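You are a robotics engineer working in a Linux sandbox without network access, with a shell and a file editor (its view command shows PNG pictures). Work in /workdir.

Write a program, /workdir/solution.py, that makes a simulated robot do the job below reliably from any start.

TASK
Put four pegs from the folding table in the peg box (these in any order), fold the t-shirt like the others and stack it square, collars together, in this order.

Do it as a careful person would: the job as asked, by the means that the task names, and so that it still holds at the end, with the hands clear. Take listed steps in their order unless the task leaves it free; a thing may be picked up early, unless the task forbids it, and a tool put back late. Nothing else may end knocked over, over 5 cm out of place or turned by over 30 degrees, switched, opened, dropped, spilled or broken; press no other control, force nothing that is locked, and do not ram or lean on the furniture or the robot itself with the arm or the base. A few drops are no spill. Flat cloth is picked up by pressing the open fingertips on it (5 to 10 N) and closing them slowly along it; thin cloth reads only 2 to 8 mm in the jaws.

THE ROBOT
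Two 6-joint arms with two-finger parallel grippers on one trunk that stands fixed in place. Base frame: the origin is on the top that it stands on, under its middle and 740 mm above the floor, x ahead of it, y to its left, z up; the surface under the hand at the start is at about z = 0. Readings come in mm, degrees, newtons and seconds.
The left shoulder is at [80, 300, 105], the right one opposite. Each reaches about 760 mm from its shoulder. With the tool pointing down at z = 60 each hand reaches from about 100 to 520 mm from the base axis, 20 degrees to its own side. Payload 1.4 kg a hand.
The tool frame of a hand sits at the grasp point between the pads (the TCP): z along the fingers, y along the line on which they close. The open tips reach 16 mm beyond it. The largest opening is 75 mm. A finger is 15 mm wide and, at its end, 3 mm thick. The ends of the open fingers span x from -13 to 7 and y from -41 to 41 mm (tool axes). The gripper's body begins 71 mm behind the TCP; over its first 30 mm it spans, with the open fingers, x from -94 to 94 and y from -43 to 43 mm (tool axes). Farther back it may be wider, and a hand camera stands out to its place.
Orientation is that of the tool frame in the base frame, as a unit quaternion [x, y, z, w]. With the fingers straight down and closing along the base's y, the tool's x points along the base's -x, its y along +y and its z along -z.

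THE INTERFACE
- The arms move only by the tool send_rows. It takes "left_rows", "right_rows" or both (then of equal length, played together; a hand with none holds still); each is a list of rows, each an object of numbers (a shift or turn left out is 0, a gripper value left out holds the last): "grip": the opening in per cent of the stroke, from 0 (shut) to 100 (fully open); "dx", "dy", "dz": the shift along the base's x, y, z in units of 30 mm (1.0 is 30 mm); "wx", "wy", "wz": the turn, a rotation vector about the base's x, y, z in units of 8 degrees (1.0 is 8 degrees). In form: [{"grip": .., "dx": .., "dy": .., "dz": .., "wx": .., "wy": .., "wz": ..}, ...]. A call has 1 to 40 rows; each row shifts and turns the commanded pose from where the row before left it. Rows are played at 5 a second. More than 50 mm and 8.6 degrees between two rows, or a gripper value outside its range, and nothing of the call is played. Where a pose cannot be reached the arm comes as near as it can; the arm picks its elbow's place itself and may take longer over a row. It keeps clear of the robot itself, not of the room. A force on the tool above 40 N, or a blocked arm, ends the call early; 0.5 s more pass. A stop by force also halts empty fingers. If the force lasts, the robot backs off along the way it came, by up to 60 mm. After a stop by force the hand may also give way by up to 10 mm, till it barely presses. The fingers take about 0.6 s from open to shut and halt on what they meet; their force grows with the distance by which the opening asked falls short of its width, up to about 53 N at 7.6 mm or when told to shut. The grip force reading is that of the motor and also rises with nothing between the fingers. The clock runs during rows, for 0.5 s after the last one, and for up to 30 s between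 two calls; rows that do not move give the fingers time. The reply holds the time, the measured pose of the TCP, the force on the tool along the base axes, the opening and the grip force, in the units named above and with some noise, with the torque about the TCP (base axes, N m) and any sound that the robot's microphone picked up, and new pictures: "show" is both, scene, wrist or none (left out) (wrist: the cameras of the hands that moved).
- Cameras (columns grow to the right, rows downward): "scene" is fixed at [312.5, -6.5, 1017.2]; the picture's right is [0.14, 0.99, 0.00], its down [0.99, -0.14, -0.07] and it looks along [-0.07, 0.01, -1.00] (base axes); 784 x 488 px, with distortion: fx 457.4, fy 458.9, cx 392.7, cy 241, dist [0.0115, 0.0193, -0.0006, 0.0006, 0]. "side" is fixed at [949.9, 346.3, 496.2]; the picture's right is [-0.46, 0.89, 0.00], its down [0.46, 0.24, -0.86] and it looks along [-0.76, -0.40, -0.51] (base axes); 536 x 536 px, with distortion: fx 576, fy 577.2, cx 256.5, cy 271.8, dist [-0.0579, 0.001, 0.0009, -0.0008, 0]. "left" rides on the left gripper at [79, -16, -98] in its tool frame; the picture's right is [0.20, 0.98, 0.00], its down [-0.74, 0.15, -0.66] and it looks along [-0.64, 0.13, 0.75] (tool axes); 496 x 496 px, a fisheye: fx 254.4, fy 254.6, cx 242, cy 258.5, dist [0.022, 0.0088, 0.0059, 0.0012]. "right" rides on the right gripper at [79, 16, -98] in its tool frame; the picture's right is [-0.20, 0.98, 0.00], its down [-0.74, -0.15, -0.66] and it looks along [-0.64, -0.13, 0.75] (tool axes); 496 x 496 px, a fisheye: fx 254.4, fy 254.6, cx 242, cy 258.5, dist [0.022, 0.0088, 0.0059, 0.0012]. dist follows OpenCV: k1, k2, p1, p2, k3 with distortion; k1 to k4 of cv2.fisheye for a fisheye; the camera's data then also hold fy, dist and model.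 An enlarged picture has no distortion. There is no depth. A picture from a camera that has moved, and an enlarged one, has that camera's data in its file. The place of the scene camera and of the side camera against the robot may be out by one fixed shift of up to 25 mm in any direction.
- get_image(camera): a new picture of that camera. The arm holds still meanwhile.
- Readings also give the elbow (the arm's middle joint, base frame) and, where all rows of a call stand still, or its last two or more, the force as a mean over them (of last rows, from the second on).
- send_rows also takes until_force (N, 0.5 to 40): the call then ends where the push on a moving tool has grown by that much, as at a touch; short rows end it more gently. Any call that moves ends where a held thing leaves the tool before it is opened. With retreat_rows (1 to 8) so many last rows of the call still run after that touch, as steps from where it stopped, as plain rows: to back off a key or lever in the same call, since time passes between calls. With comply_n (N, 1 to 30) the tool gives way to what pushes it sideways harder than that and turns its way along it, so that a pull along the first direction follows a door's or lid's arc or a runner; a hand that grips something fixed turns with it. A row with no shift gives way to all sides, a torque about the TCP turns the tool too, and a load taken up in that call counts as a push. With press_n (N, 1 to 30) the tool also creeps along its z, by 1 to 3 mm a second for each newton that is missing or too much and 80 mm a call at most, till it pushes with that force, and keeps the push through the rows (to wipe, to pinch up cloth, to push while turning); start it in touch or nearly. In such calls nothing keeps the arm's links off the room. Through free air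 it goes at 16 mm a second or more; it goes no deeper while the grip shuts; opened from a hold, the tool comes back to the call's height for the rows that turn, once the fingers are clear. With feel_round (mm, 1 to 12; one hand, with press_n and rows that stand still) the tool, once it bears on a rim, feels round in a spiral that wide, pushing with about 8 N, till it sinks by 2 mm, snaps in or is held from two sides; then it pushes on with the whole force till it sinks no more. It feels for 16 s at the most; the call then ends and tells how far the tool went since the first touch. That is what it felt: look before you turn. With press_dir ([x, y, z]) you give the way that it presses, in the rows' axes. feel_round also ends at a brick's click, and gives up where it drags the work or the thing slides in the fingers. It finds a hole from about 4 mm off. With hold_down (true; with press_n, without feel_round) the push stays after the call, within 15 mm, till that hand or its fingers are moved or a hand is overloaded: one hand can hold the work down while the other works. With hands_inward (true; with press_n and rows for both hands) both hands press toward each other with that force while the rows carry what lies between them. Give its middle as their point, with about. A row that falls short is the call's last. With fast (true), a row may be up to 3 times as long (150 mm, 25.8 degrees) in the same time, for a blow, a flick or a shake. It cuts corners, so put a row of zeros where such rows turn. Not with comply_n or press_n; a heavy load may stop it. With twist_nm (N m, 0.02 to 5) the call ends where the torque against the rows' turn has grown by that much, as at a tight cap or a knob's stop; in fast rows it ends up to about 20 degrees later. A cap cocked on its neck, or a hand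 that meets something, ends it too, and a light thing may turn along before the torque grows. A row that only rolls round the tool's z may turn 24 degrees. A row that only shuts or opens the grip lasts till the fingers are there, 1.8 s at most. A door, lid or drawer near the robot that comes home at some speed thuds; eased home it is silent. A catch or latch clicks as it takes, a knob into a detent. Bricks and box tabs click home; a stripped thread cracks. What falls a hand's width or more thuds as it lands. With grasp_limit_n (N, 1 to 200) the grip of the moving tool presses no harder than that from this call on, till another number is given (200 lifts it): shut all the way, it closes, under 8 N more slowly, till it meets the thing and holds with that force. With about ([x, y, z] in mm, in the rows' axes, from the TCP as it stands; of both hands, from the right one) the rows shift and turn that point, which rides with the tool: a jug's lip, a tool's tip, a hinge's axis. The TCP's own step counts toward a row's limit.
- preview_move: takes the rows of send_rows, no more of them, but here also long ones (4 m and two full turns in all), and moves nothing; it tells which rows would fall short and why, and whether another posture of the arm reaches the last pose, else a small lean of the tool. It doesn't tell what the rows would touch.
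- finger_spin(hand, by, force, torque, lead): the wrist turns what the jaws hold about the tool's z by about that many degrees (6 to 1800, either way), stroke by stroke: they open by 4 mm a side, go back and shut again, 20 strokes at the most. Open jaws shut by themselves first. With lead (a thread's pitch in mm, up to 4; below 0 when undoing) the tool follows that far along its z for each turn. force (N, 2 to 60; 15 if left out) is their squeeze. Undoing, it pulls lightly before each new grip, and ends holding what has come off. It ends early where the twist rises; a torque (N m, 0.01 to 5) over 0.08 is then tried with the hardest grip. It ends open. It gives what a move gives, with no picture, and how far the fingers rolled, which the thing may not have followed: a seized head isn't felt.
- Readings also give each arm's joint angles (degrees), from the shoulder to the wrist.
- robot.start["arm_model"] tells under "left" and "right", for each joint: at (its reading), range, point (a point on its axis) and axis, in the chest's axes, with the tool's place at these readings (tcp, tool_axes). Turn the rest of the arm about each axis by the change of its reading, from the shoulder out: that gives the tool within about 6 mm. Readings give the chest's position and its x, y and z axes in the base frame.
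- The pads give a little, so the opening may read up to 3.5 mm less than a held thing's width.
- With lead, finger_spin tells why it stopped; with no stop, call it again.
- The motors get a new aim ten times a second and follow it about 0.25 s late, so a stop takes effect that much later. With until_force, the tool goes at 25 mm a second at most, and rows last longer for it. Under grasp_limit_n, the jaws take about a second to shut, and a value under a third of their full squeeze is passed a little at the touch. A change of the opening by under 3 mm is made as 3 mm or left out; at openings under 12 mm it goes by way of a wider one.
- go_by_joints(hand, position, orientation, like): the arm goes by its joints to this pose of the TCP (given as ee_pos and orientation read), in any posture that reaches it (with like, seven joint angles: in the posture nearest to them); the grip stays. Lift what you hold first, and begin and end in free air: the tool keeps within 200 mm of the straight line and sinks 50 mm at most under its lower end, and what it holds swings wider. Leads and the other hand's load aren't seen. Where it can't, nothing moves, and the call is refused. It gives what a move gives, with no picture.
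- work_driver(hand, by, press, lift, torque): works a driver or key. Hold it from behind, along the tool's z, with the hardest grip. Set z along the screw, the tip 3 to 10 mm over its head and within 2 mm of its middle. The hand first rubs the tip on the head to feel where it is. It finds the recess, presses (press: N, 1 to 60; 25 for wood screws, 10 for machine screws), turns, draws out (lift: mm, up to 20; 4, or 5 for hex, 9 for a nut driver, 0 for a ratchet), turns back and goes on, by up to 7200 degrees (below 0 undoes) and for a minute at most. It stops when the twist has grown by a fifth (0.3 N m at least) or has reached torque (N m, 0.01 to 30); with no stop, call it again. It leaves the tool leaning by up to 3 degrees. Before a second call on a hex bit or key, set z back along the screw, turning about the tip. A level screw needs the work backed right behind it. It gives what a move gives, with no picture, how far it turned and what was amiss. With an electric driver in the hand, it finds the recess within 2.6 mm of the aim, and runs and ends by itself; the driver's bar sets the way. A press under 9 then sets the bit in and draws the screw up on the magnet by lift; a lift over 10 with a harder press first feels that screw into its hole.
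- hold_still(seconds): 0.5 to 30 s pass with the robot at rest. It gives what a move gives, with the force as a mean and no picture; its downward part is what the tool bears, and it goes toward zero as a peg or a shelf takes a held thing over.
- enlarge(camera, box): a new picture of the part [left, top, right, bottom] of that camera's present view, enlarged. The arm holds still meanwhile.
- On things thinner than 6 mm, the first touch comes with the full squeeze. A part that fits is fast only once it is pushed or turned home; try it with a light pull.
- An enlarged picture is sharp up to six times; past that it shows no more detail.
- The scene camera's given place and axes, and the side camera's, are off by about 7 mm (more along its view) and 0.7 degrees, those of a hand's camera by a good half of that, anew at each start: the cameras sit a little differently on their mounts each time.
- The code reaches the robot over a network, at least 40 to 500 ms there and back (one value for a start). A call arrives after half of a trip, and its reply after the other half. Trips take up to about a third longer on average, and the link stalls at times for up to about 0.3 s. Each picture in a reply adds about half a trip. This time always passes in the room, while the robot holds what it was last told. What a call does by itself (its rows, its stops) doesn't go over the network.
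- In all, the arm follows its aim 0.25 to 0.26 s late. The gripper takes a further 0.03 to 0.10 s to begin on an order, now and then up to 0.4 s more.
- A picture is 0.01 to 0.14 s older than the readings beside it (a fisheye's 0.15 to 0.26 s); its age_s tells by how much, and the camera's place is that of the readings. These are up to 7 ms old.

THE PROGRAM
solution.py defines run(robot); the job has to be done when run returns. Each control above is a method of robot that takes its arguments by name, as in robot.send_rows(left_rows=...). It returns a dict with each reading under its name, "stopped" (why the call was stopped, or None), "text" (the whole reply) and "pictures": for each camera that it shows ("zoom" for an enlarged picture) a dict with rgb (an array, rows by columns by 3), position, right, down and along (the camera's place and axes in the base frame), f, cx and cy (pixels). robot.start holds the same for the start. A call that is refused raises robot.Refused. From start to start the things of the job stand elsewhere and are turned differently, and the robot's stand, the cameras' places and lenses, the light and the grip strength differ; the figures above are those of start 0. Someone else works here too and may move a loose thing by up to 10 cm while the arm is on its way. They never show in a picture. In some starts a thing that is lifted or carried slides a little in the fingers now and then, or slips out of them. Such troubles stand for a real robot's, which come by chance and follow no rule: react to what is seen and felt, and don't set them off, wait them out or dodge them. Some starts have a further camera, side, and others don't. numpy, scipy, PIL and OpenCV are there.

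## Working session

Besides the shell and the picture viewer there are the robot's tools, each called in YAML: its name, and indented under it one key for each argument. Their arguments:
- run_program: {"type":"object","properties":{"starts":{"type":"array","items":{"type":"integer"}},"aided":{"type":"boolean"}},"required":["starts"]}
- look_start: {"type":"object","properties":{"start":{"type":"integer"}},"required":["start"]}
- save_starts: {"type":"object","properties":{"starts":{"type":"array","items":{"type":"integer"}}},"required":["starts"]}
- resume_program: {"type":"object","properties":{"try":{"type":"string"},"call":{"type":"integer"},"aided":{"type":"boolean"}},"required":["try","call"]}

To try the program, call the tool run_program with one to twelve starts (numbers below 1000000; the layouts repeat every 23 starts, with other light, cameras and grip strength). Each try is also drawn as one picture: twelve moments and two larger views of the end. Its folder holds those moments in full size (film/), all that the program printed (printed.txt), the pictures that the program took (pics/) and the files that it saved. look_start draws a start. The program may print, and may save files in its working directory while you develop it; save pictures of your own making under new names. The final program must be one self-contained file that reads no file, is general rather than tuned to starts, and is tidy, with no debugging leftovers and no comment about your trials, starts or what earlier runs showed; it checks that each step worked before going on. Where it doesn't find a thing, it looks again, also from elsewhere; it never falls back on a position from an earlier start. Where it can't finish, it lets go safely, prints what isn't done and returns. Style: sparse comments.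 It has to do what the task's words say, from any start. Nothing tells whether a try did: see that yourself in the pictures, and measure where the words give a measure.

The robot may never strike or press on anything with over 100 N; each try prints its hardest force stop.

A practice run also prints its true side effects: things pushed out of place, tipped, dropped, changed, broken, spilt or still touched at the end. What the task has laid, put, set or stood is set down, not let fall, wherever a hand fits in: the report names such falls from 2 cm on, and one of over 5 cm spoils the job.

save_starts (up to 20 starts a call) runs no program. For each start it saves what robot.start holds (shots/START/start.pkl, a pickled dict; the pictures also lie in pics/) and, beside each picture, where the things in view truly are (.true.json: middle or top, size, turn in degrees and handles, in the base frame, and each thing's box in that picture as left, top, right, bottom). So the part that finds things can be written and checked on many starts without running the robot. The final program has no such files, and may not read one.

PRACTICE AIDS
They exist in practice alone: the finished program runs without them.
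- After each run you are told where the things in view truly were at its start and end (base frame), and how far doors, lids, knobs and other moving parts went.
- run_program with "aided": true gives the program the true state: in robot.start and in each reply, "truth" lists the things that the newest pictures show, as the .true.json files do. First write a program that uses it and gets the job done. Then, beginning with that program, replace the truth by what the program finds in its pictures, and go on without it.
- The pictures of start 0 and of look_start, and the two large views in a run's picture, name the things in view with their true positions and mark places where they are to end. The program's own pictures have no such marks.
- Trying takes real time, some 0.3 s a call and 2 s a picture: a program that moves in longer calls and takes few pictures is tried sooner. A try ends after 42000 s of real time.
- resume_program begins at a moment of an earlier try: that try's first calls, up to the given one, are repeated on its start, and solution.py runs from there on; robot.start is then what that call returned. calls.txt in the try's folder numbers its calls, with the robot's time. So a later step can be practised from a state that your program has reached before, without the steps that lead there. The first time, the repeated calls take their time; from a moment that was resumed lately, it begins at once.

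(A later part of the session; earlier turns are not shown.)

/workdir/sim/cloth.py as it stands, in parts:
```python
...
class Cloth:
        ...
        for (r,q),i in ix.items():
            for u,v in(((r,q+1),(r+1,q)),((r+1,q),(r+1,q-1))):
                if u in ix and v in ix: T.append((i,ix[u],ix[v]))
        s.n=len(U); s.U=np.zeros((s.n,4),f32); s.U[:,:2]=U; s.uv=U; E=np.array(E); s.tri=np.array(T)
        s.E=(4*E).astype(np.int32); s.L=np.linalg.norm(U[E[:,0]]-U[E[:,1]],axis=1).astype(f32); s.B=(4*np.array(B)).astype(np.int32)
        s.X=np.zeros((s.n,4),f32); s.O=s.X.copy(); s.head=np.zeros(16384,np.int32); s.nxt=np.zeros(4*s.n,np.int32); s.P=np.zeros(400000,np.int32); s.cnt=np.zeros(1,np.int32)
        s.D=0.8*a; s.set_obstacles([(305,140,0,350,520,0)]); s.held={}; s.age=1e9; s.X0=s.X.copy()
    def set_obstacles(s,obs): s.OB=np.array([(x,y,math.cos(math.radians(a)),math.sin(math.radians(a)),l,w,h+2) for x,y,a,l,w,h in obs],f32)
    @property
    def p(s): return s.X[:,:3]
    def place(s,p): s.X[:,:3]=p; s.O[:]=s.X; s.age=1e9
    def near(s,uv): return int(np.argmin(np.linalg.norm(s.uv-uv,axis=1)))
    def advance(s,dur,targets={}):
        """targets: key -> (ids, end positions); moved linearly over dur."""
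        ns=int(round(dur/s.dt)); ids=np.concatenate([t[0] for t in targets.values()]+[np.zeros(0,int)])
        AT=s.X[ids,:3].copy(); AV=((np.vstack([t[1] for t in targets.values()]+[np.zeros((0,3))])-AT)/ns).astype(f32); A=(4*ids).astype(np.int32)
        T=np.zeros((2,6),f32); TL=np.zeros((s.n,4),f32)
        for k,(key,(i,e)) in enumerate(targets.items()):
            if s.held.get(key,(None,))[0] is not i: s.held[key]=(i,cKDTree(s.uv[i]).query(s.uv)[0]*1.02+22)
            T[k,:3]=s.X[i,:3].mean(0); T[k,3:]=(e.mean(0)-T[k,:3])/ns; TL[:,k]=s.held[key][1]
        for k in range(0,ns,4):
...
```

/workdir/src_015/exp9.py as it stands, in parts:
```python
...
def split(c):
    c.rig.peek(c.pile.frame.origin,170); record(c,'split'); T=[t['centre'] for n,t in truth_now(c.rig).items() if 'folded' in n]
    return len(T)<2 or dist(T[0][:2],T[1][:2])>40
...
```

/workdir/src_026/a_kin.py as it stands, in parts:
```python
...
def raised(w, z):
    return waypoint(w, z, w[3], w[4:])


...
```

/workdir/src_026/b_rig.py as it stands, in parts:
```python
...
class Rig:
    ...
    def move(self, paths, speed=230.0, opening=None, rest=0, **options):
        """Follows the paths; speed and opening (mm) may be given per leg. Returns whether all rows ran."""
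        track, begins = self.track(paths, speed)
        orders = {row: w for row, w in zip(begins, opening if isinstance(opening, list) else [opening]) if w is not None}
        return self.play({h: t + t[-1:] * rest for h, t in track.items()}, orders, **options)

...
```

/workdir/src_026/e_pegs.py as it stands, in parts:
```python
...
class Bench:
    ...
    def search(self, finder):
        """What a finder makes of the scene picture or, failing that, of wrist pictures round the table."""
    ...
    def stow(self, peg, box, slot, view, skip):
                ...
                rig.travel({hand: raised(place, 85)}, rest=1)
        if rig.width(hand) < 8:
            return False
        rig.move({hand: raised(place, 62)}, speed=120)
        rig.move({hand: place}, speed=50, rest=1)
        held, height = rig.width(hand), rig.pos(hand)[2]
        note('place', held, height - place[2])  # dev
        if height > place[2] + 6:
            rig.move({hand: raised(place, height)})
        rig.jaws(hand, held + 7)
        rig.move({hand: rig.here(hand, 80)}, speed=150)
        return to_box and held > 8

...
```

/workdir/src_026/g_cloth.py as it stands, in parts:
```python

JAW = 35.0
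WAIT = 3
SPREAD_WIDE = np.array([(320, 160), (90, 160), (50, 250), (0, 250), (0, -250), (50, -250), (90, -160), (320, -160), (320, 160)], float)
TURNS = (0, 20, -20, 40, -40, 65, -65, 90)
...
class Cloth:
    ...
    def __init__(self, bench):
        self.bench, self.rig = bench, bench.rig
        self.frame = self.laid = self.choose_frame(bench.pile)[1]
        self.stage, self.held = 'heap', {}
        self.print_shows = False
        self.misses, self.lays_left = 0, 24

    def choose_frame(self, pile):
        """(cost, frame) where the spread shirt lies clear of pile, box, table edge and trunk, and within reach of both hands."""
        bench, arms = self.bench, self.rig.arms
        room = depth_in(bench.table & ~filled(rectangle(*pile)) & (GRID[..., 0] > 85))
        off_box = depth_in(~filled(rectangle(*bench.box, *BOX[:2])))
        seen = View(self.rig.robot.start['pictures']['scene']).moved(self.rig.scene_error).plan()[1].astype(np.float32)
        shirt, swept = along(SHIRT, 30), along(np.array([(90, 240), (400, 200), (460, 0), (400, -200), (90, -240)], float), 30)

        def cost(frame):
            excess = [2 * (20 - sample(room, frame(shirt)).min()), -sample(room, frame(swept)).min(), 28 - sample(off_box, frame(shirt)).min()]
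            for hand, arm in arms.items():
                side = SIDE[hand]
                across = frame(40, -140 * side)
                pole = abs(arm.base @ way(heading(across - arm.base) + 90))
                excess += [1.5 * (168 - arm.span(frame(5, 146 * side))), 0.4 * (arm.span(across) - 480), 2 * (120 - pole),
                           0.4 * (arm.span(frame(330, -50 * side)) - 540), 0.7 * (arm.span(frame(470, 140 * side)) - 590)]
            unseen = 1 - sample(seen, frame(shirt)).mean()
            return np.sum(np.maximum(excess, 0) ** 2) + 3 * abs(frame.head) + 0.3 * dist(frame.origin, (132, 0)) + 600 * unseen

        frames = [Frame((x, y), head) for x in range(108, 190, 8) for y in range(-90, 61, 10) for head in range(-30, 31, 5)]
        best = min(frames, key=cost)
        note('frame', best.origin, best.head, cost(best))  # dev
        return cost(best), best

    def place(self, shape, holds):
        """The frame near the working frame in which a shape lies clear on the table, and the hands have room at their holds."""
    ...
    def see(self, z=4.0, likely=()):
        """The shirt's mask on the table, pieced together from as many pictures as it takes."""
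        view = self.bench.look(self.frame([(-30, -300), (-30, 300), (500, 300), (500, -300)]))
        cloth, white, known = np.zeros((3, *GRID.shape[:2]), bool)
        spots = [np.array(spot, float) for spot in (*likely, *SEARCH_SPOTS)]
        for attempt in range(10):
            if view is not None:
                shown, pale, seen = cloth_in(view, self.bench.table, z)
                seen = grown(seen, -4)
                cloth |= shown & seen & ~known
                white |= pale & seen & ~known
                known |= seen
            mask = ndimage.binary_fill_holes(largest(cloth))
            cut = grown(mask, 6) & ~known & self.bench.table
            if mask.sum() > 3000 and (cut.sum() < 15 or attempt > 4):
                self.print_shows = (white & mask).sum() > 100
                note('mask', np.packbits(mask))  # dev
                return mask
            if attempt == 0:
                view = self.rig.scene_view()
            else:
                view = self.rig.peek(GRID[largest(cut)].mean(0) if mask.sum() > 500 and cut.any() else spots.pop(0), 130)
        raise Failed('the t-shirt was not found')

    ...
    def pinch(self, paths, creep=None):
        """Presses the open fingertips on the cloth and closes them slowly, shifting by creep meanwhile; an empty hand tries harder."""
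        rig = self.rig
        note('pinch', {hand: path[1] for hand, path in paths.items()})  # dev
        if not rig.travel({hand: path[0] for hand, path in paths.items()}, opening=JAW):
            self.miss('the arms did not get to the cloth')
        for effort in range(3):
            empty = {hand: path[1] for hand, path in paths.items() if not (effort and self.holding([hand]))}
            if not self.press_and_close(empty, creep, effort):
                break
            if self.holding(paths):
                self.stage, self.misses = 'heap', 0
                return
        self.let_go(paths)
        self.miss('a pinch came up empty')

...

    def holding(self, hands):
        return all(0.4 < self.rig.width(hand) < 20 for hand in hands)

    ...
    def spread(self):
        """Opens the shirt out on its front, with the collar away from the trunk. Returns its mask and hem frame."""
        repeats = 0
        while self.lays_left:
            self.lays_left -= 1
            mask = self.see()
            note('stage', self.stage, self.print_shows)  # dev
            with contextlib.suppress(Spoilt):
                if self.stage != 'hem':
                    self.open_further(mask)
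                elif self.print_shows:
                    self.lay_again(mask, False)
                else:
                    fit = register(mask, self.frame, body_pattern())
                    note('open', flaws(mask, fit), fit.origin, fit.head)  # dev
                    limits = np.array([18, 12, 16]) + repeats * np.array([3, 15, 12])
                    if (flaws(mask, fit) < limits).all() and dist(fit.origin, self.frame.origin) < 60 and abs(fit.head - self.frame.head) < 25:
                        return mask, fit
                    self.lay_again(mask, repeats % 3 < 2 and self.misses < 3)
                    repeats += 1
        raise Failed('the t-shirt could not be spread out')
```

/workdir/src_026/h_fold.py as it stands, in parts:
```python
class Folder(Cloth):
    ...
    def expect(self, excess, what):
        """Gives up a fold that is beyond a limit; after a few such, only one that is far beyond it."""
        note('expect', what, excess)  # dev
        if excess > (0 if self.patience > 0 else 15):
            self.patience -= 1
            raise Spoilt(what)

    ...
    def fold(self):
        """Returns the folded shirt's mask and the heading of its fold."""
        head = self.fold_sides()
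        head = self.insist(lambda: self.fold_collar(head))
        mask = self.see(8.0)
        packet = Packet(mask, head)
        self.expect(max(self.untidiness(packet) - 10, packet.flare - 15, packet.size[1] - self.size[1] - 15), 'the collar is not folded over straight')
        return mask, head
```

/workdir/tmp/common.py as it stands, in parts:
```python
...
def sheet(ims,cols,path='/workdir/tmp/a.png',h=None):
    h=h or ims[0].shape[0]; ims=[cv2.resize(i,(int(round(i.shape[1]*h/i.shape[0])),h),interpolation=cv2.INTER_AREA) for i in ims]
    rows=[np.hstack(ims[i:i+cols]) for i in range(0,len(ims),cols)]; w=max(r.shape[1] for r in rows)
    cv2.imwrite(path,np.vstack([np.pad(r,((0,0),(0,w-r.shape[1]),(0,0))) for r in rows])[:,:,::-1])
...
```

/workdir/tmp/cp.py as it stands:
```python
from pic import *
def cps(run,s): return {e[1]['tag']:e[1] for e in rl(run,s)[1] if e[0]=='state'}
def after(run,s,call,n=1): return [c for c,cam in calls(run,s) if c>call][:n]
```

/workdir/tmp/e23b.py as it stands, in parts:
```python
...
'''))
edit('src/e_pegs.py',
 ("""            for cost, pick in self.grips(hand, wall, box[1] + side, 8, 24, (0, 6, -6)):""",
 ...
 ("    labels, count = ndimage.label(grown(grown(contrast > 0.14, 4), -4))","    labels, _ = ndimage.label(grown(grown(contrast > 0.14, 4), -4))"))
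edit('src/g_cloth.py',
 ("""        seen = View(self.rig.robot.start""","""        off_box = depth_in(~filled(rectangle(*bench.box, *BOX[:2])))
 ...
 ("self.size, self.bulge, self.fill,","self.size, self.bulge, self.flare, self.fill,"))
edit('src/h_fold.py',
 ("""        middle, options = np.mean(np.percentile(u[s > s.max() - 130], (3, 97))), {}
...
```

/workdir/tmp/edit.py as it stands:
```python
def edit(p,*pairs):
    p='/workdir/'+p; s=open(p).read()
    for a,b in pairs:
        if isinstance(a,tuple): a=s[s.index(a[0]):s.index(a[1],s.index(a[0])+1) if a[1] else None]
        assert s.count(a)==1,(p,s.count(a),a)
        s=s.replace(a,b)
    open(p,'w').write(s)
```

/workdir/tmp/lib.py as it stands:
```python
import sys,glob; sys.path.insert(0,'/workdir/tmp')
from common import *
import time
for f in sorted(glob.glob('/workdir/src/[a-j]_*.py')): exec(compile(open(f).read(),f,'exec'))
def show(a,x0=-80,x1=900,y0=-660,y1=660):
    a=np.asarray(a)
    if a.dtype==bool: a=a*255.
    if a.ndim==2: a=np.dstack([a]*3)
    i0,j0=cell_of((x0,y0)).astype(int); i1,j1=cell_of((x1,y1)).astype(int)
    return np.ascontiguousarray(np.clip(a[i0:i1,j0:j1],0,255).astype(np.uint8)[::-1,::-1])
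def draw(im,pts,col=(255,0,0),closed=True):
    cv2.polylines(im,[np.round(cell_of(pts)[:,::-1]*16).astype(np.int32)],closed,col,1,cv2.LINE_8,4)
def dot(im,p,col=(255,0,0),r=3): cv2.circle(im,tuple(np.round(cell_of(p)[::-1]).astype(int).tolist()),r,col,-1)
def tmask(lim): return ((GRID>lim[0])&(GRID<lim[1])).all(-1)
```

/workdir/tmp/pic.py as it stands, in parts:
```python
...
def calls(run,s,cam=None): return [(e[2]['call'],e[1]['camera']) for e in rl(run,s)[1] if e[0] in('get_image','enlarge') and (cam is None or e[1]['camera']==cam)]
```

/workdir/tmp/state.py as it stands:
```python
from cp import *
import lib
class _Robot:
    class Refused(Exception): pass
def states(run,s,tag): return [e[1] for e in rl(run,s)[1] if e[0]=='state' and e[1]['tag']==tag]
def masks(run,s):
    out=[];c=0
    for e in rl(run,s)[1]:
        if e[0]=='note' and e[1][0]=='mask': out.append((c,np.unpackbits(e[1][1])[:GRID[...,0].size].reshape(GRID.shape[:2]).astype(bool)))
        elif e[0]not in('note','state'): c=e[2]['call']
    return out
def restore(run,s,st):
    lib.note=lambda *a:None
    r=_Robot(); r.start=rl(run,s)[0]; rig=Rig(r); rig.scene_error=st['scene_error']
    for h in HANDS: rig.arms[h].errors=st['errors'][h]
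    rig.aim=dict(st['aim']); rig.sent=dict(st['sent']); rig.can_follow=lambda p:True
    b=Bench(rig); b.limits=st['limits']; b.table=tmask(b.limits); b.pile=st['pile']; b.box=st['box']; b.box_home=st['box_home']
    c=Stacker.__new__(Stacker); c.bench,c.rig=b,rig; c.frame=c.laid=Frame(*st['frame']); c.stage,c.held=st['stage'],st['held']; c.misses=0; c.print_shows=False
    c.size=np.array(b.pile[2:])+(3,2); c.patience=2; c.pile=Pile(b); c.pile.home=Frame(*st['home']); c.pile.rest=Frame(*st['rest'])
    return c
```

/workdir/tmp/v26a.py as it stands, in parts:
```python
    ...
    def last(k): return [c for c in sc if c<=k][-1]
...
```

```bash
cd /workdir; cat > tmp/v26e.py <<'E'
from state import *
import sys
run=sys.argv[1]; ims=[]
for s in map(int,sys.argv[2:]):
    C=cps(run,s); ms=masks(run,s); sc=[c for c,cam in calls(run,s) if cam=='scene']
    ks=sorted({max(c for c in sc if c<=k) for k,m in ms if C['spread']['call']<=k<=C['packet']['call']})[:4]
    for k in ks: ims.append(top(run,s,k,(70,630,-230,230),6,1.15))
sheet(ims,4)
E
python3 tmp/v26e.py 026 210 212 220; grep -h "^left folded\|^strip\|^open\|^turned" runs/026_start210/log.txt runs/026_start212/log.txt runs/026_start220/log.txt | cut -c1-150
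```

```text
open [12.7, 27.1, -5.3] [130.0, 7.1] -3.94
open [13.0, 20.4, -6.6] [158.3, 2.4] -1.33
turned {'left': [1.5, 1.9, 7.8], 'right': [0.1, 6.3, -0.2]}
left folded [[152.3, 9.9], -2.11] [-7.5, -7.3, -7.1, -6.9, -4.7]
turned {'right': [0.3, 2.7, 1.5], 'left': [-3.2, 2.0, 3.7]}
strip [[587.5, -21.1], -3.53] 450.91 [81.8, 85.5, 87.2, 90.9, 94.6] [-82.6, -81.4, -77.7, -93.8, -94.4]
turned {'left': [1.9, 0.0, 4.3], 'right': [-1.3, 3.3, 6.0]}
open [10.2, 17.1, -0.6] [122.1, -8.3] -1.74
open [9.0, 27.8, 0.9] [151.8, -0.6] -0.36
open [9.9, 3.5, 2.2] [151.8, -0.7] 0.02
turned {'left': [9.6, 0.1, -7.2], 'right': [-2.6, 3.8, -0.2]}
left folded [[151.2, 9.3], -1.26] [-3.8, -0.5, 2.8, 2.1, 7.5]
turned {'right': [1.3, -3.6, -2.6], 'left': [1.3, -5.7, 2.1]}
strip [[589.1, 6.1], 0.98] 439.91 [83.5, 86.5, 87.5, 86.4, 89.2] [-78.7, -79.7, -78.7, -77.8, -86.8]
turned {'left': [0.1, -7.0, 5.4], 'right': [6.6, 2.7, 5.9]}
open [8.2, 2.9, 24.0] [120.1, -1.3] -4.04
open [7.5, 2.2, 17.6] [138.1, -14.5] -1.71
turned {'left': [0.9, 1.4, 2.8], 'right': [2.6, 1.7, 2.7]}
left folded [[138.7, -6.7], -3.0] [-0.1, 1.1, 0.2, 0.8, 2.5]
turned {'right': [0.6, -2.6, 1.3], 'left': [0.9, -0.5, 3.2]}
strip [[571.2, -28.4], -2.48] 424.86 [84.9, 87.5, 88.1, 86.7, 87.3] [-83.7, -85.1, -84.5, -85.8, -87.3]
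turned {'left': [0.7, -0.7, 3.8], 'right': [2.6, 3.7, 4.3]}
```

View /workdir/tmp/a.png

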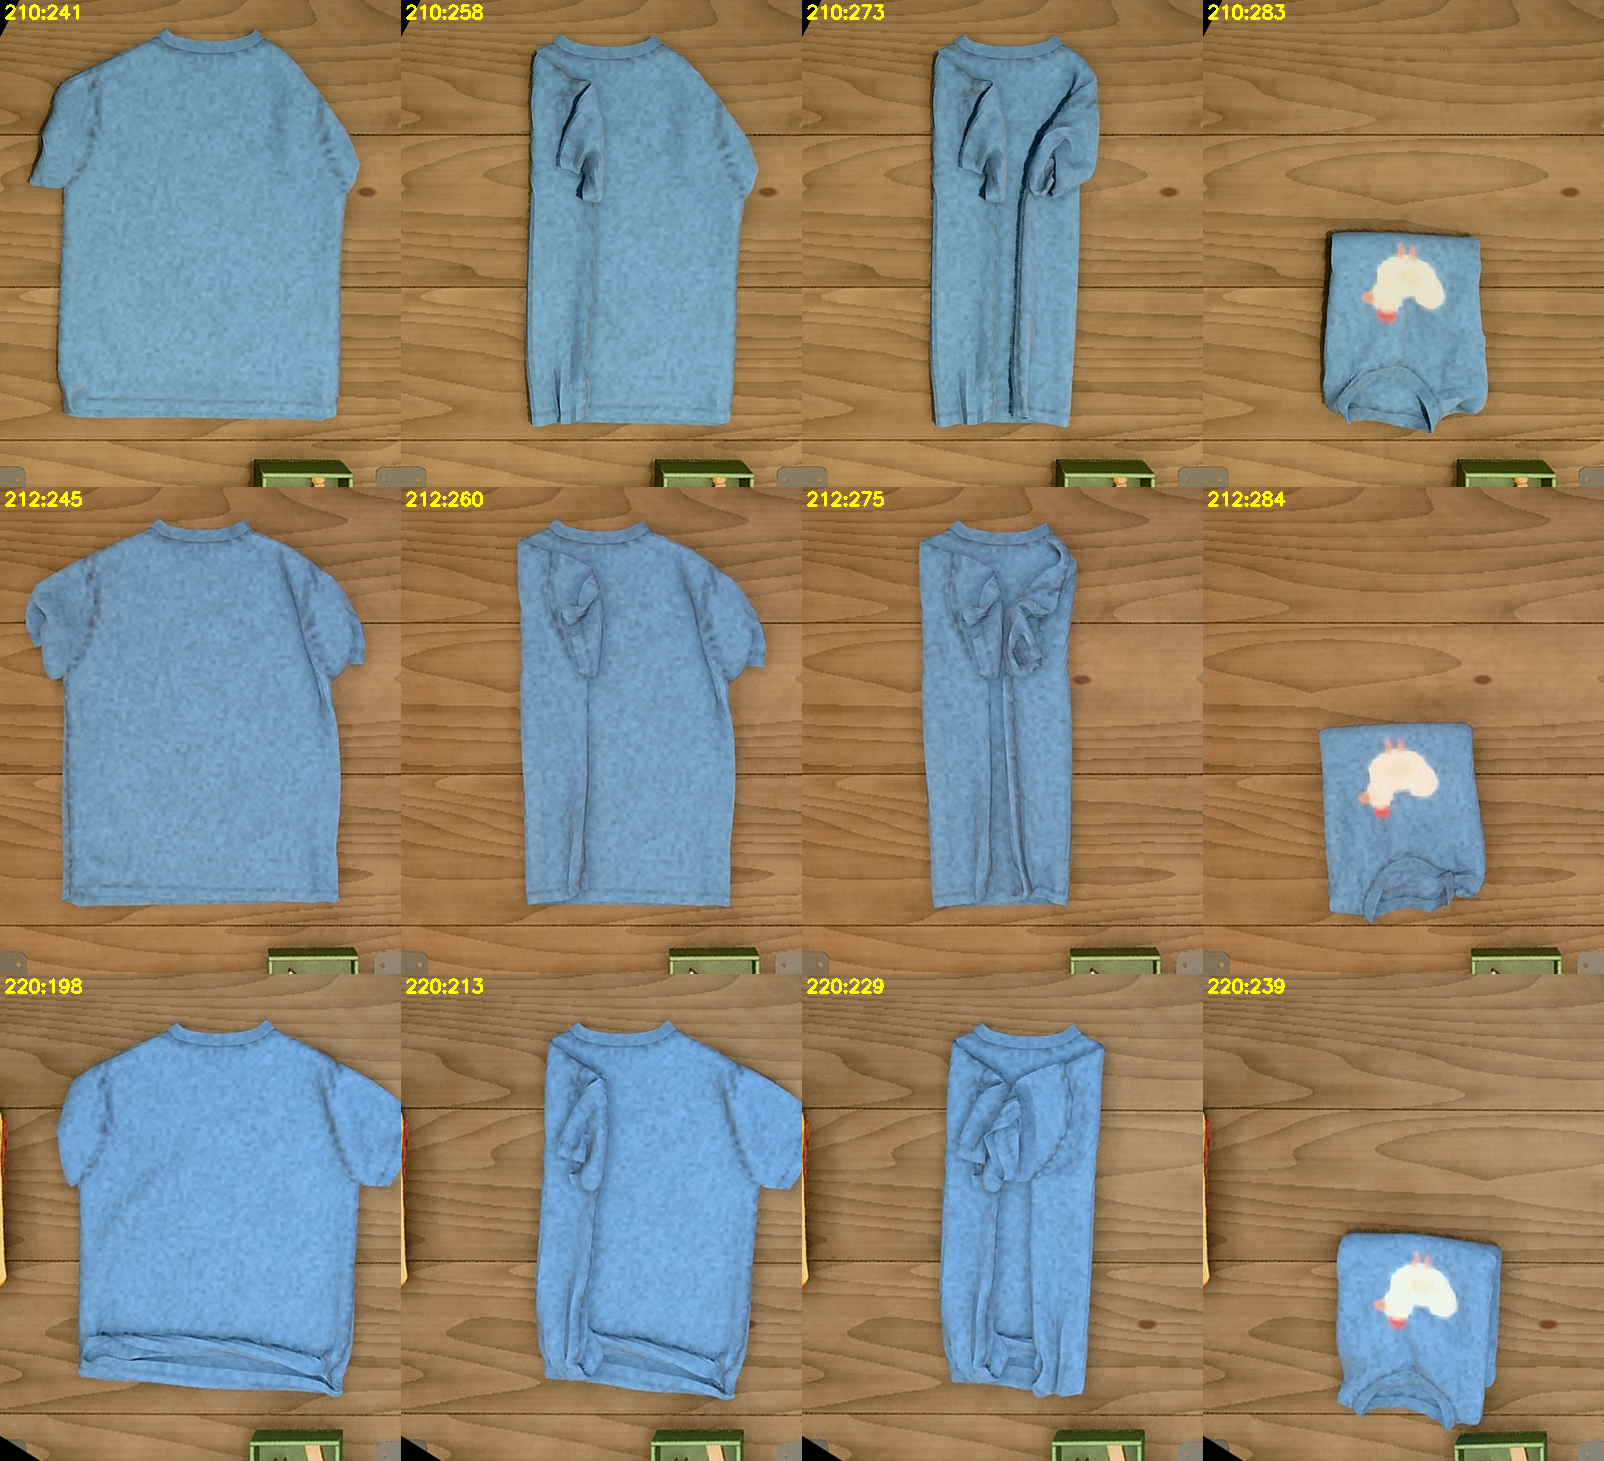

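```bash
cd /workdir; for d in runs/02[1-6]_start*; do echo "$(basename $d) $(grep -h '^open \[' $d/log.txt | sed 's/^open \[\([^]]*\)\].*/(\1)/' | tr -d ' ' | tr '\n' ' ')"; done | grep -E '\) *\(' | cut -c1-170; for d in runs/02[1-6]_start*; do grep -c '^open \[' $d/log.txt; done | sort | uniq -c; sed -n '/^plan/,/^pegs/p' runs/026_start210/log.txt | grep -v "preview\|get_image" | awk '/^pegs/{n++} n>=1 && n<=3' | cut -c1-170
```

```text
021_start117 (16.2,22.3,-1.3) (9.0,18.1,1.0) 
021_start130 (10.8,-0.6,-3.7) (9.3,-31.1,0.6) 
021_start131 (16.3,43.7,-2.5) (8.4,-17.5,-1.6) 
021_start135 (11.6,1.3,8.7) (12.2,3.2,1.6) 
021_start137 (6.7,-26.5,0.9) (10.1,-36.3,-0.0) 
022_start144 (9.1,21.6,-2.1) (10.3,20.8,-1.4) 
022_start149 (5.8,-7.1,31.0) (3.4,11.7,18.2) 
022_start152 (8.0,-12.5,16.6) (4.9,-0.7,7.1) (16.0,-6.6,3.1) 
022_start159 (11.7,-36.0,-6.7) (7.7,-14.0,-4.7) 
024_start160 (12.5,39.6,1.1) (7.9,-3.9,-5.6) 
024_start167 (8.0,-36.3,25.9) (4.6,9.0,2.6) 
024_start171 (27.7,7.5,27.2) (7.0,-6.5,-3.6) 
024_start174 (6.5,-20.2,25.0) (5.7,3.8,17.9) 
024_start175 (6.5,29.2,18.6) (5.9,-3.2,13.3) 
025_start186 (5.4,14.6,-3.2) (4.4,6.0,-3.9) 
025_start192 (9.1,21.9,1.9) (7.7,22.2,-1.6) 
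026_start206 (9.7,6.9,32.4) (6.0,2.9,24.0) 
026_start210 (12.7,27.1,-5.3) (13.0,20.4,-6.6) 
026_start211 (23.5,29.0,27.3) (9.6,11.7,2.4) 
026_start212 (10.2,17.1,-0.6) (9.0,27.8,0.9) (9.9,3.5,2.2) 
026_start220 (8.2,2.9,24.0) (7.5,2.2,17.6) 
026_start221 (6.6,13.1,-2.7) (5.5,-1.2,-2.4) 
      7 0
     34 1
     20 2
      2 3
pegs 1 [[530.1, -316.6], 117.29] [[[43.4, -129.0], 53.34], [[358.3, -325.4], 71.41], [[600.0, 87.5], 81.54]]
plan ['right', [358.3, -325.4, 18.0, -108.6, 0.0, -0.0], [547.9, -307.5, 25.0, -62.7, 0.0, 0.0], [[547.9, -307.5], 117.29]]
  #51 t=127.3 +10s send_rows 11 r[360, -324, 87] w37.8 F[4, 0, 1]
hover [[-2.6, -0.5]]
  #53 t=129.3 +5s send_rows 2 r[360, -324, 50] w37.8 F[0, 0, 2]
  #54 t=131.2 +7s send_rows 5 r[359, -323, 19] w37.8 F[0, 0, 4]
touch [0.6, 2.1, 1.3]
  #55 t=132.4 +4s send_rows 2 r[358, -323, 22] w37.8 F[3, -1, -1]
  #56 t=133.7 +5s send_rows 1 r[359, -322, 23] w15.1 F[1, 0, 0]
  #57 t=137.3 +17s send_rows 12 r[547, -305, 88] w15.1 F[-10, 2, -4]
box [[2.0, 2.1], 0.53]
  #59 t=139.2 +7s send_rows 1 r[547, -305, 67] w14.9 F[-14, 1, -4]
  #60 t=141.0 +8s send_rows 5 r[547, -305, 33] w14.9 F[-1, 1, 1]
place 14.9 8.22
  #61 t=142.2 +6s send_rows 1 r[548, -305, 39] w14.9 F[-13, 1, -3]
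  #62 t=143.4 +5s send_rows 1 r[549, -304, 40] w21.9 F[-2, 0, -1]
  #63 t=144.7 +4s send_rows 2 r[575, -306, 84] w21.9 F[-13, 1, -7]
  #64 t=147.7 +11s send_rows 11 r[111, -585, 210] w21.9 F[2, -4, 5]
pegs 2 [[530.6, -317.2], 117.13] [[[43.5, -129.0], 53.35], [[600.0, 87.5], 81.59]]
plan ['left', [600.0, 87.5, 22.9, 81.6, 13.0, -8.0], [226.0, -132.0, 23.9, -0.0, -6.0, -14.0], [[226.0, -132.0], 0]]
  #67 t=153.2 +12s send_rows 14 l[603, 86, 91] w38.1 F[-11, 3, -4]
hover [[21.1, 6.0]]
  #69 t=157.6 +12s send_rows 14 l[112, 592, 204] w38.1 F[0, 2, 3]
pegs 2 [[530.6, -317.5], 117.17] [[[43.4, -129.1], 53.42], [[600.0, 87.5], 81.61]]
plan ['right', [43.4, -129.1, 18.0, 53.4, 0.0, 0.0], [522.8, -302.3, 41.0, -14.8, 0.0, 0.0], [[522.8, -302.3], 165.17]]
  #72 t=162.9 +10s send_rows 13 r[43, -129, 81] w37.8 F[1, 0, 1]
hover [[2.9, 0.7]]
  #74 t=164.9 +5s send_rows 2 r[43, -131, 41] w37.8 F[-1, 1, 1]
  #75 t=166.5 +5s send_rows 5 r[43, -130, 19] w37.8 F[1, -1, 7] right hand out of reach, approached as far as the arm can: row 4 (row 4: the arm would meet the robot's bo
  #76 t=167.6 +5s send_rows 1 r[43, -130, 20] w37.8 F[1, -1, 6]
touch [-0.4, -1.2, 1.6]
  #77 t=168.7 +3s send_rows 1 r[44, -130, 20] w37.8 F[-1, -1, 5]
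  #78 t=169.9 +6s send_rows 1 r[41, -127, 19] w15.1 F[-1, 1, 4]
  #79 t=175.3 +32s send_rows 21 r[536, -303, 72] w15.1 F[-13, 0, -5]
box [[4.4, 3.7], 1.25]
  #81 t=177.3 +9s send_rows 1 r[556, -305, 57] w15.1 F[-16, 1, -6]
  #82 t=178.9 +9s send_rows 4 r[541, -304, 51] w15.1 F[11, 0, 9]
place 15.1 10.48
  #83 t=179.9 +6s send_rows 1 r[535, -303, 44] w15.1 F[-9, 0, -3]
  #84 t=181.6 +7s send_rows 1 r[539, -304, 43] w22.1 F[2, 0, 0] right hand out of reach, approached as far as the arm can: row 1 (row 1: the arm can't take that pose from
  #85 t=182.9 +4s send_rows 1 r[523, -303, 72] w22.1 F[14, -1, 3]
  #86 t=185.9 +9s send_rows 11 r[115, -595, 194] w22.1 F[0, 1, -1]
```

```bash
cd /workdir; cat > tmp/v26f.py <<'E'
import glob,re,numpy as np
n=0
for f in sorted(glob.glob('/workdir/runs/02*_start*/log.txt')):
    L=open(f).read().split('\n')
    for i,l in enumerate(L):
        m=re.match(r'place ([\d.]+) (-?[\d.]+)$',l)
        if m:
            n+=1
            if float(m[2])>5: print(f.split('/')[-2],l,*[re.search(r'[lr]\[.*?\] w.*?\]',x)[0] for x in (L[i-1],L[i+1],L[i+2])],sep=' | ')
print(n)
E
python3 tmp/v26f.py; grep -h "force on the tool passed" runs/026_start*/log.txt | cut -c1-100
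```

```text
021_start117 | place 14.8 5.14 | r[153, -171, 51] w14.8 F[0, 0, 1] | r[153, -171, 51] w21.8 F[1, 0, 1] | r[154, -171, 82] w21.8 F[0, 0, -2]
021_start126 | place 14.8 7.52 | r[276, -38, 49] w14.8 F[0, -1, 1] | r[276, -39, 52] w14.8 F[-2, -2, -1] | r[277, -38, 53] w21.8 F[0, 0, 1]
021_start134 | place 15.0 7.72 | l[175, 140, 50] w15.0 F[1, -1, 9] | l[175, 141, 50] w15.0 F[-2, 2, 1] | l[173, 143, 48] w22.0 F[1, 0, 0]
021_start135 | place 14.6 6.12 | r[401, -170, 48] w14.6 F[0, 0, 2] | r[400, -171, 48] w14.6 F[0, 1, -1] | r[401, -171, 50] w21.8 F[0, 0, 0]
021_start137 | place 15.1 14.26 | r[359, 131, 56] w15.1 F[3, 2, 5] | r[358, 130, 60] w15.1 F[-3, -3, -2] | r[358, 130, 60] w22.1 F[0, 0, -1]
022_start139 | place 14.9 6.86 | r[420, -207, 32] w14.9 F[0, 0, 1] | r[420, -207, 35] w14.9 F[-3, 0, -1] | r[420, -207, 35] w22.1 F[0, 0, 0]
022_start139 | place 14.9 5.62 | r[396, -221, 47] w14.9 F[1, 1, 2] | r[396, -220, 47] w22.1 F[1, 0, 1] | r[394, -220, 83] w22.1 F[-4, -2, -3]
022_start141 | place 15.0 5.51 | r[509, -325, 31] w15.0 F[0, 0, 1] | r[508, -325, 29] w22.0 F[0, 0, 0] | r[510, -325, 89] w22.0 F[-9, 2, -4]
022_start142 | place 15.0 7.37 | r[264, 20, 32] w15.0 F[0, 0, 0] | r[265, 19, 36] w15.0 F[0, 0, -1] | r[265, 19, 36] w22.0 F[-1, -1, -2]
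022_start142 | place 15.0 7.26 | r[239, 23, 48] w15.0 F[0, 0, 0] | r[239, 23, 51] w15.0 F[-1, -2, -2] | r[239, 23, 52] w22.0 F[0, -2, 0]
022_start146 | place 15.1 5.5 | r[165, 32, 47] w15.1 F[0, 2, 4] | r[164, 31, 47] w22.1 F[-1, -1, 0] | r[165, 32, 75] w22.1 F[0, 0, -2]
022_start151 | place 14.8 5.83 | r[455, -403, 47] w14.8 F[0, 0, 2] | r[455, -403, 47] w22.0 F[0, 0, 1] | r[453, -402, 80] w22.0 F[-2, 0, -2]
024_start164 | place 14.9 5.2 | l[219, -126, 30] w14.9 F[0, 1, 2] | l[218, -126, 28] w22.1 F[0, 0, 1] | l[219, -126, 75] w22.1 F[-1, 2, -2]
024_start166 | place 15.1 6.16 | r[557, -148, 48] w15.1 F[0, 0, 1] | r[556, -148, 51] w15.1 F[-13, -4, -4] | r[557, -149, 51] w22.0 F[-2, -1, 0]
024_start168 | place 15.0 7.56 | r[340, -228, 49] w15.0 F[-1, 1, 0] | r[339, -228, 52] w15.0 F[0, 0, -1] | r[340, -228, 53] w22.0 F[-1, 0, 0]
024_start168 | place 14.7 17.13 | r[303, -241, 61] w14.7 F[-1, 0, 6] | r[290, -244, 60] w14.7 F[-1, 0, -1] | r[288, -243, 60] w21.8 F[0, 0, -1]
024_start182 | place 15.1 5.36 | r[476, -299, 30] w15.1 F[0, 1, 1] | r[475, -299, 29] w22.0 F[0, 0, 1] | r[477, -299, 82] w22.0 F[-7, 0, -4]
024_start182 | place 15.1 6.98 | r[455, -293, 49] w15.1 F[-1, 1, 0] | r[455, -293, 53] w15.1 F[-1, 0, -2] | r[456, -292, 54] w22.0 F[-2, 0, 0]
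025_start185 | place 15.0 8.92 | r[423, -232, 50] w15.0 F[0, 0, 2] | r[422, -234, 54] w15.0 F[3, 1, -1] | r[423, -232, 55] w21.9 F[-1, -1, 0]
025_start188 | place 15.0 5.2 | r[265, 19, 30] w15.0 F[0, 0, 1] | r[265, 19, 29] w22.0 F[0, -1, 0] | r[266, 21, 78] w22.0 F[3, 6, 1]
025_start192 | place 15.1 6.14 | r[187, 21, 31] w15.1 F[-1, 1, 2] | r[187, 22, 34] w15.1 F[0, 0, -1] | r[188, 22, 35] w22.1 F[0, -1, 0]
025_start192 | place 15.0 6.55 | r[164, 33, 48] w15.0 F[0, 1, 2] | r[164, 33, 51] w15.0 F[0, -3, -1] | r[165, 34, 52] w22.0 F[0, 1, 0]
025_start192 | place 15.0 5.32 | r[194, 46, 46] w15.0 F[0, 0, 1] | r[194, 45, 46] w22.0 F[-1, -2, 0] | r[194, 46, 78] w22.0 F[-1, -4, -3]
025_start201 | place 15.0 5.63 | r[278, -212, 31] w15.0 F[0, 0, 1] | r[277, -213, 29] w22.0 F[0, 1, 0] | r[279, -213, 80] w22.0 F[-1, 0, -2]
025_start203 | place 15.2 9.25 | l[169, 148, 51] w15.2 F[-1, 2, 9] | l[169, 148, 52] w15.0 F[-3, 2, -1] | l[169, 148, 51] w22.0 F[-1, 0, -1]
025_start204 | place 14.8 6.75 | r[369, -185, 48] w14.8 F[1, 0, 0] | r[369, -185, 51] w14.8 F[0, 0, 0] | r[369, -184, 51] w21.8 F[0, 0, 0]
026_start207 | place 15.1 5.63 | r[308, -37, 27] w15.1 F[0, -1, 0] | r[308, -38, 26] w22.1 F[0, 1, 0] | r[308, -37, 82] w22.1 F[-1, 0, -3]
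026_start207 | place 15.1 5.78 | r[368, -187, 34] w15.1 F[-1, 0, 0] | r[368, -188, 33] w22.1 F[0, 0, 0] | r[366, -188, 82] w22.1 F[-4, -2, -4]
026_start207 | place 15.1 8.9 | r[334, -184, 50] w15.1 F[0, 2, 0] | r[334, -184, 55] w15.1 F[-5, -2, -2] | r[335, -184, 55] w22.1 F[0, 0, 0]
026_start210 | place 14.9 8.22 | r[547, -305, 33] w14.9 F[-1, 1, 1] | r[548, -305, 39] w14.9 F[-13, 1, -3] | r[549, -304, 40] w21.9 F[-2, 0, -1]
026_start210 | place 15.1 10.48 | r[541, -304, 51] w15.1 F[11, 0, 9] | r[535, -303, 44] w15.1 F[-9, 0, -3] | r[539, -304, 43] w22.1 F[2, 0, 0]
026_start212 | place 15.0 6.06 | r[555, -121, 32] w15.0 F[12, 5, 2] | r[554, -122, 34] w15.0 F[-11, -5, -3] | r[554, -121, 34] w22.0 F[0, 0, 0]
026_start212 | place 15.0 6.54 | r[564, -150, 48] w15.0 F[1, 0, 1] | r[562, -151, 48] w15.0 F[-6, -2, -2] | r[563, -151, 51] w22.0 F[-2, -1, -1]
248
  #249 t=497.1 +12s send_rows 12 l[459, 401, 19] w0.0 F[-5, -3, 0] stopped in row 7 (left hand): the
  #111 t=242.4 +12s send_rows 9 l[694, 29, 11] w0.0 F[3, -1, 0] stopped in row 8 (left hand): the fo
  #232 t=515.6 +6s send_rows 7 l[698, 19, 10] w0.0 F[-2, 1, 0] stopped in row 4 (left hand): the for
  #294 t=657.3 +65s send_rows 11 l[588, 71, 15] w0.0 F[2, -2, 1] stopped in row 8 (left hand): the f
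  #295 t=658.8 +13s send_rows 9 l[292, 360, 20] w0.0 F[0, -4, -1] stopped in row 9 (left hand): the 
  #379 t=806.0 +44s send_rows 12 r[451, 116, 18] w0.0 F[11, 7, 4] stopped in row 12 (right hand): th
  #292 t=643.1 +34s send_rows 12 l[486, -136, 16] w0.0 F[-1, 1, 1] stopped in row 10 (left hand): th
  #387 t=871.5 +57s send_rows 13 l[574, 66, 15] w0.0 F[4, -2, 1] stopped in row 11 (left hand): the 
  #266 t=555.3 +61s send_rows 12 l[426, 197, 20] w0.0 F[-6, 2, 1] stopped in row 10 (left hand): the
```

```bash
cd /workdir/tmp; python3 - <<'E'
from edit import edit
edit('src/e_pegs.py',
("            rig.move({hand: raised(place, height)})\n",
 "            bearing = rig.last[hand + '_ft_force'][2] > 4\n            rig.move({hand: raised(place, height if bearing else place[2] - 5)}, speed=50)\n"))
edit('src/g_cloth.py',
("JAW = 35.0\n","JAW = 35.0\nFIRM_PINCH, SLIGHT_PINCH = 1.55, 0.65\n"),
("        self.print_shows = False\n","        self.print_area = 0\n"),
("    def choose_frame(self, pile):","    @property\n    def print_shows(self):\n        return self.print_area > 100\n\n    def choose_frame(self, pile):"),
("self.print_shows = (white & mask).sum() > 100","self.print_area = (white & mask).sum()"),
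("if not (effort and self.holding([hand]))}","if not (effort and self.holding([hand], FIRM_PINCH))}"),
("            if self.holding(paths):\n                self.stage","            if self.holding(paths, FIRM_PINCH if effort < 2 else SLIGHT_PINCH):\n                self.stage"),
("    def holding(self, hands):\n        return all(0.4 < self.rig","    def holding(self, hands, least=SLIGHT_PINCH):\n        return all(least < self.rig"),
("limits = np.array([18, 12, 16]) + repeats * np.array([3, 15, 12])","limits = 18 + 3 * repeats, np.interp(repeats, (0, 2, 5), (12, 17, 50)), 16 + 12 * repeats"))
edit('src/h_fold.py',
("        return mask, head\n","        self.expect((500 - self.print_area) / 26, 'the front of the t-shirt does not lie on top')\n        return mask, head\n"))
E
sed -i 's/c.print_shows=False/c.print_area=0/' state.py; cd ..; grep -n "print_shows\|print_area\|holding" src/[a-j]_*.py | cut -c1-150; grep -n "print_shows" sim/*.py | cut -c1-100; for s in 207 225; do awk '/^spoilt forced/,0' runs/026_start$s/log.txt | grep -v "^  #\|^mask\|^TRUTH" | cut -c1-130 | head -24; done
```

```text
src/g_cloth.py:31:        self.print_area = 0
src/g_cloth.py:35:    def print_shows(self):
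src/g_cloth.py:36:        return self.print_area > 100
src/g_cloth.py:93:                self.print_area = (white & mask).sum()
src/g_cloth.py:198:            empty = {hand: path[1] for hand, path in paths.items() if not (effort and self.holding([hand], FIRM_PINCH))}
src/g_cloth.py:201:            if self.holding(paths, FIRM_PINCH if effort < 2 else SLIGHT_PINCH):
src/g_cloth.py:211:    def holding(self, hands, least=SLIGHT_PINCH):
src/g_cloth.py:221:        if self.rig.move(paths, speed, **options) and self.holding(paths):
src/g_cloth.py:224:        held = [hand for hand in paths if self.holding([hand])]
src/g_cloth.py:249:        if self.holding([hand]):
src/g_cloth.py:252:        if self.holding([hand]):
src/g_cloth.py:275:        def holding_out(hand, w, gap, s, z):
src/g_cloth.py:280:        paths = self.choose(options, lambda hand, w: [raised(w, 120), holding_out(hand, w, widest - 10, 290, drop + 60),
src/g_cloth.py:281:                                                      holding_out(hand, w, widest - 10, near + 25, 70)]) or self.choose(options)
src/g_cloth.py:291:            return {h: holding_out(h, grips[h], gap, s, z) for h in HANDS}
src/g_cloth.py:339:            swap = self.print_shows if abs(lead) < 130 else lead < 0
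src/g_cloth.py:346:        if self.print_shows:
src/g_cloth.py:355:        return self.lay_line(mask, self.held_tip(mask, 'left' if self.print_shows else 'right', self.frame(200, 0)), 'right')
src/g_cloth.py:363:            note('stage', self.stage, self.print_shows)  # dev
src/g_cloth.py:367:                elif self.print_shows:
src/h_fold.py:138:        self.expect((500 - self.print_area) / 26, 'the front of the t-shirt does not lie on top')
spoilt forced
SPOILT Spoilt('forced')
try 21.9 [21.9]
pinch {'left': [492.3, 8.9, 65.1, -52.7, 14.5, -19.1]}
lacking 0 {'left': 0.0} {'left': [6.8, -0.9, -0.5]}
pile at [496.4, 4.0] 177.56 220.1 184.91 [[495.9, 3.9], -2.72]
left 328.15
plan [39.1, 39.1, 40.4]
push right 90.0 9.0 0.0 145.0 [[496.4, 4.0], -2.44] [[479.9, 148.1], -2.44] [503.7, -102.3, 16.4, -95.4, 0.9, 22.0] [471.9, 52.4, 
floor 4.58
pushed [-1.4, -6.9, 3.4] -2.08
pile at [499.1, 143.5] 174.0 222.7 186.72 [[479.9, 148.1], -2.44]
left 190.86
plan [35.5, 39.6, 39.8]
push left 90.0 9.0 21.75 145.0 [[499.1, 143.5], -6.0] [[464.3, 284.2], 15.75] [510.5, 34.7, 13.2, -149.7, 21.0, 24.9] [499.7, 192.
floor 3.53
pushed [5.0, -3.6, -0.0] 0.63
pile at [453.5, 273.2] 19.85 220.45 185.82 [[464.3, 284.2], 15.75]
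left 56.51
plan [24.2, 24.9, 25.0]
push left 90.0 -9.0 -16.5 55.0 [[453.5, 273.2], 19.85] [[451.0, 328.2], 3.35] [446.4, 158.8, 18.7, -79.5, -2.8, 19.0] [418.0, 230.
floor 2.32
pushed [4.3, -15.3, -2.6] 0.0
pile at [443.6, 315.4] 6.3 221.09 185.06 [[451.0, 328.2], 3.35]
spoilt forced
SPOILT Spoilt('forced')
try 14.93 [14.93]
pinch {'left': [453.2, 36.6, 65.1, -80.6, 2.9, -17.8]}
lacking 0 {'left': 0.0} {'left': [0.6, -1.7, 0.6]}
pile at [453.1, 32.6] 9.37 219.81 184.01 [[453.4, 32.4], 9.35]
left 349.92
plan [48.8, 49.9, 51.1]
push right 90.0 9.0 21.75 145.0 [[453.1, 32.6], 9.37] [[382.3, 159.1], 31.12] [492.2, -68.4, 16.2, -91.2, -3.6, 21.7] [437.4, 80.3
floor 2.26
pushed [10.4, -7.1, 7.2] 2.4
pile at [403.0, 160.0] 28.64 218.39 181.16 [[382.3, 159.1], 31.12]
left 212.96
plan [28.0, 28.7, 32.2]
push right 90.0 9.0 -21.75 145.0 [[403.0, 160.0], 28.64] [[337.7, 289.5], 6.89] [448.2, 63.4, 11.6, -16.3, -3.3, 26.2] [328.7, 190
floor 0.53
pushed [10.9, -5.1, 10.0] 2.87
pile at [335.1, 280.4] 5.07 218.86 186.63 [[337.7, 289.5], 6.89]
left 77.35
plan [12.6, 21.2, 25.5]
push left 90.0 9.0 0.0 95.0 [[335.1, 280.4], 5.07] [[312.0, 372.6], 5.07] [354.5, 175.8, 20.7, -82.0, -1.9, 21.9] [320.3, 277.0, 2
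floor 6.35
floor 2.54
pushed [1.6, -5.2, -1.3] 2.66
```

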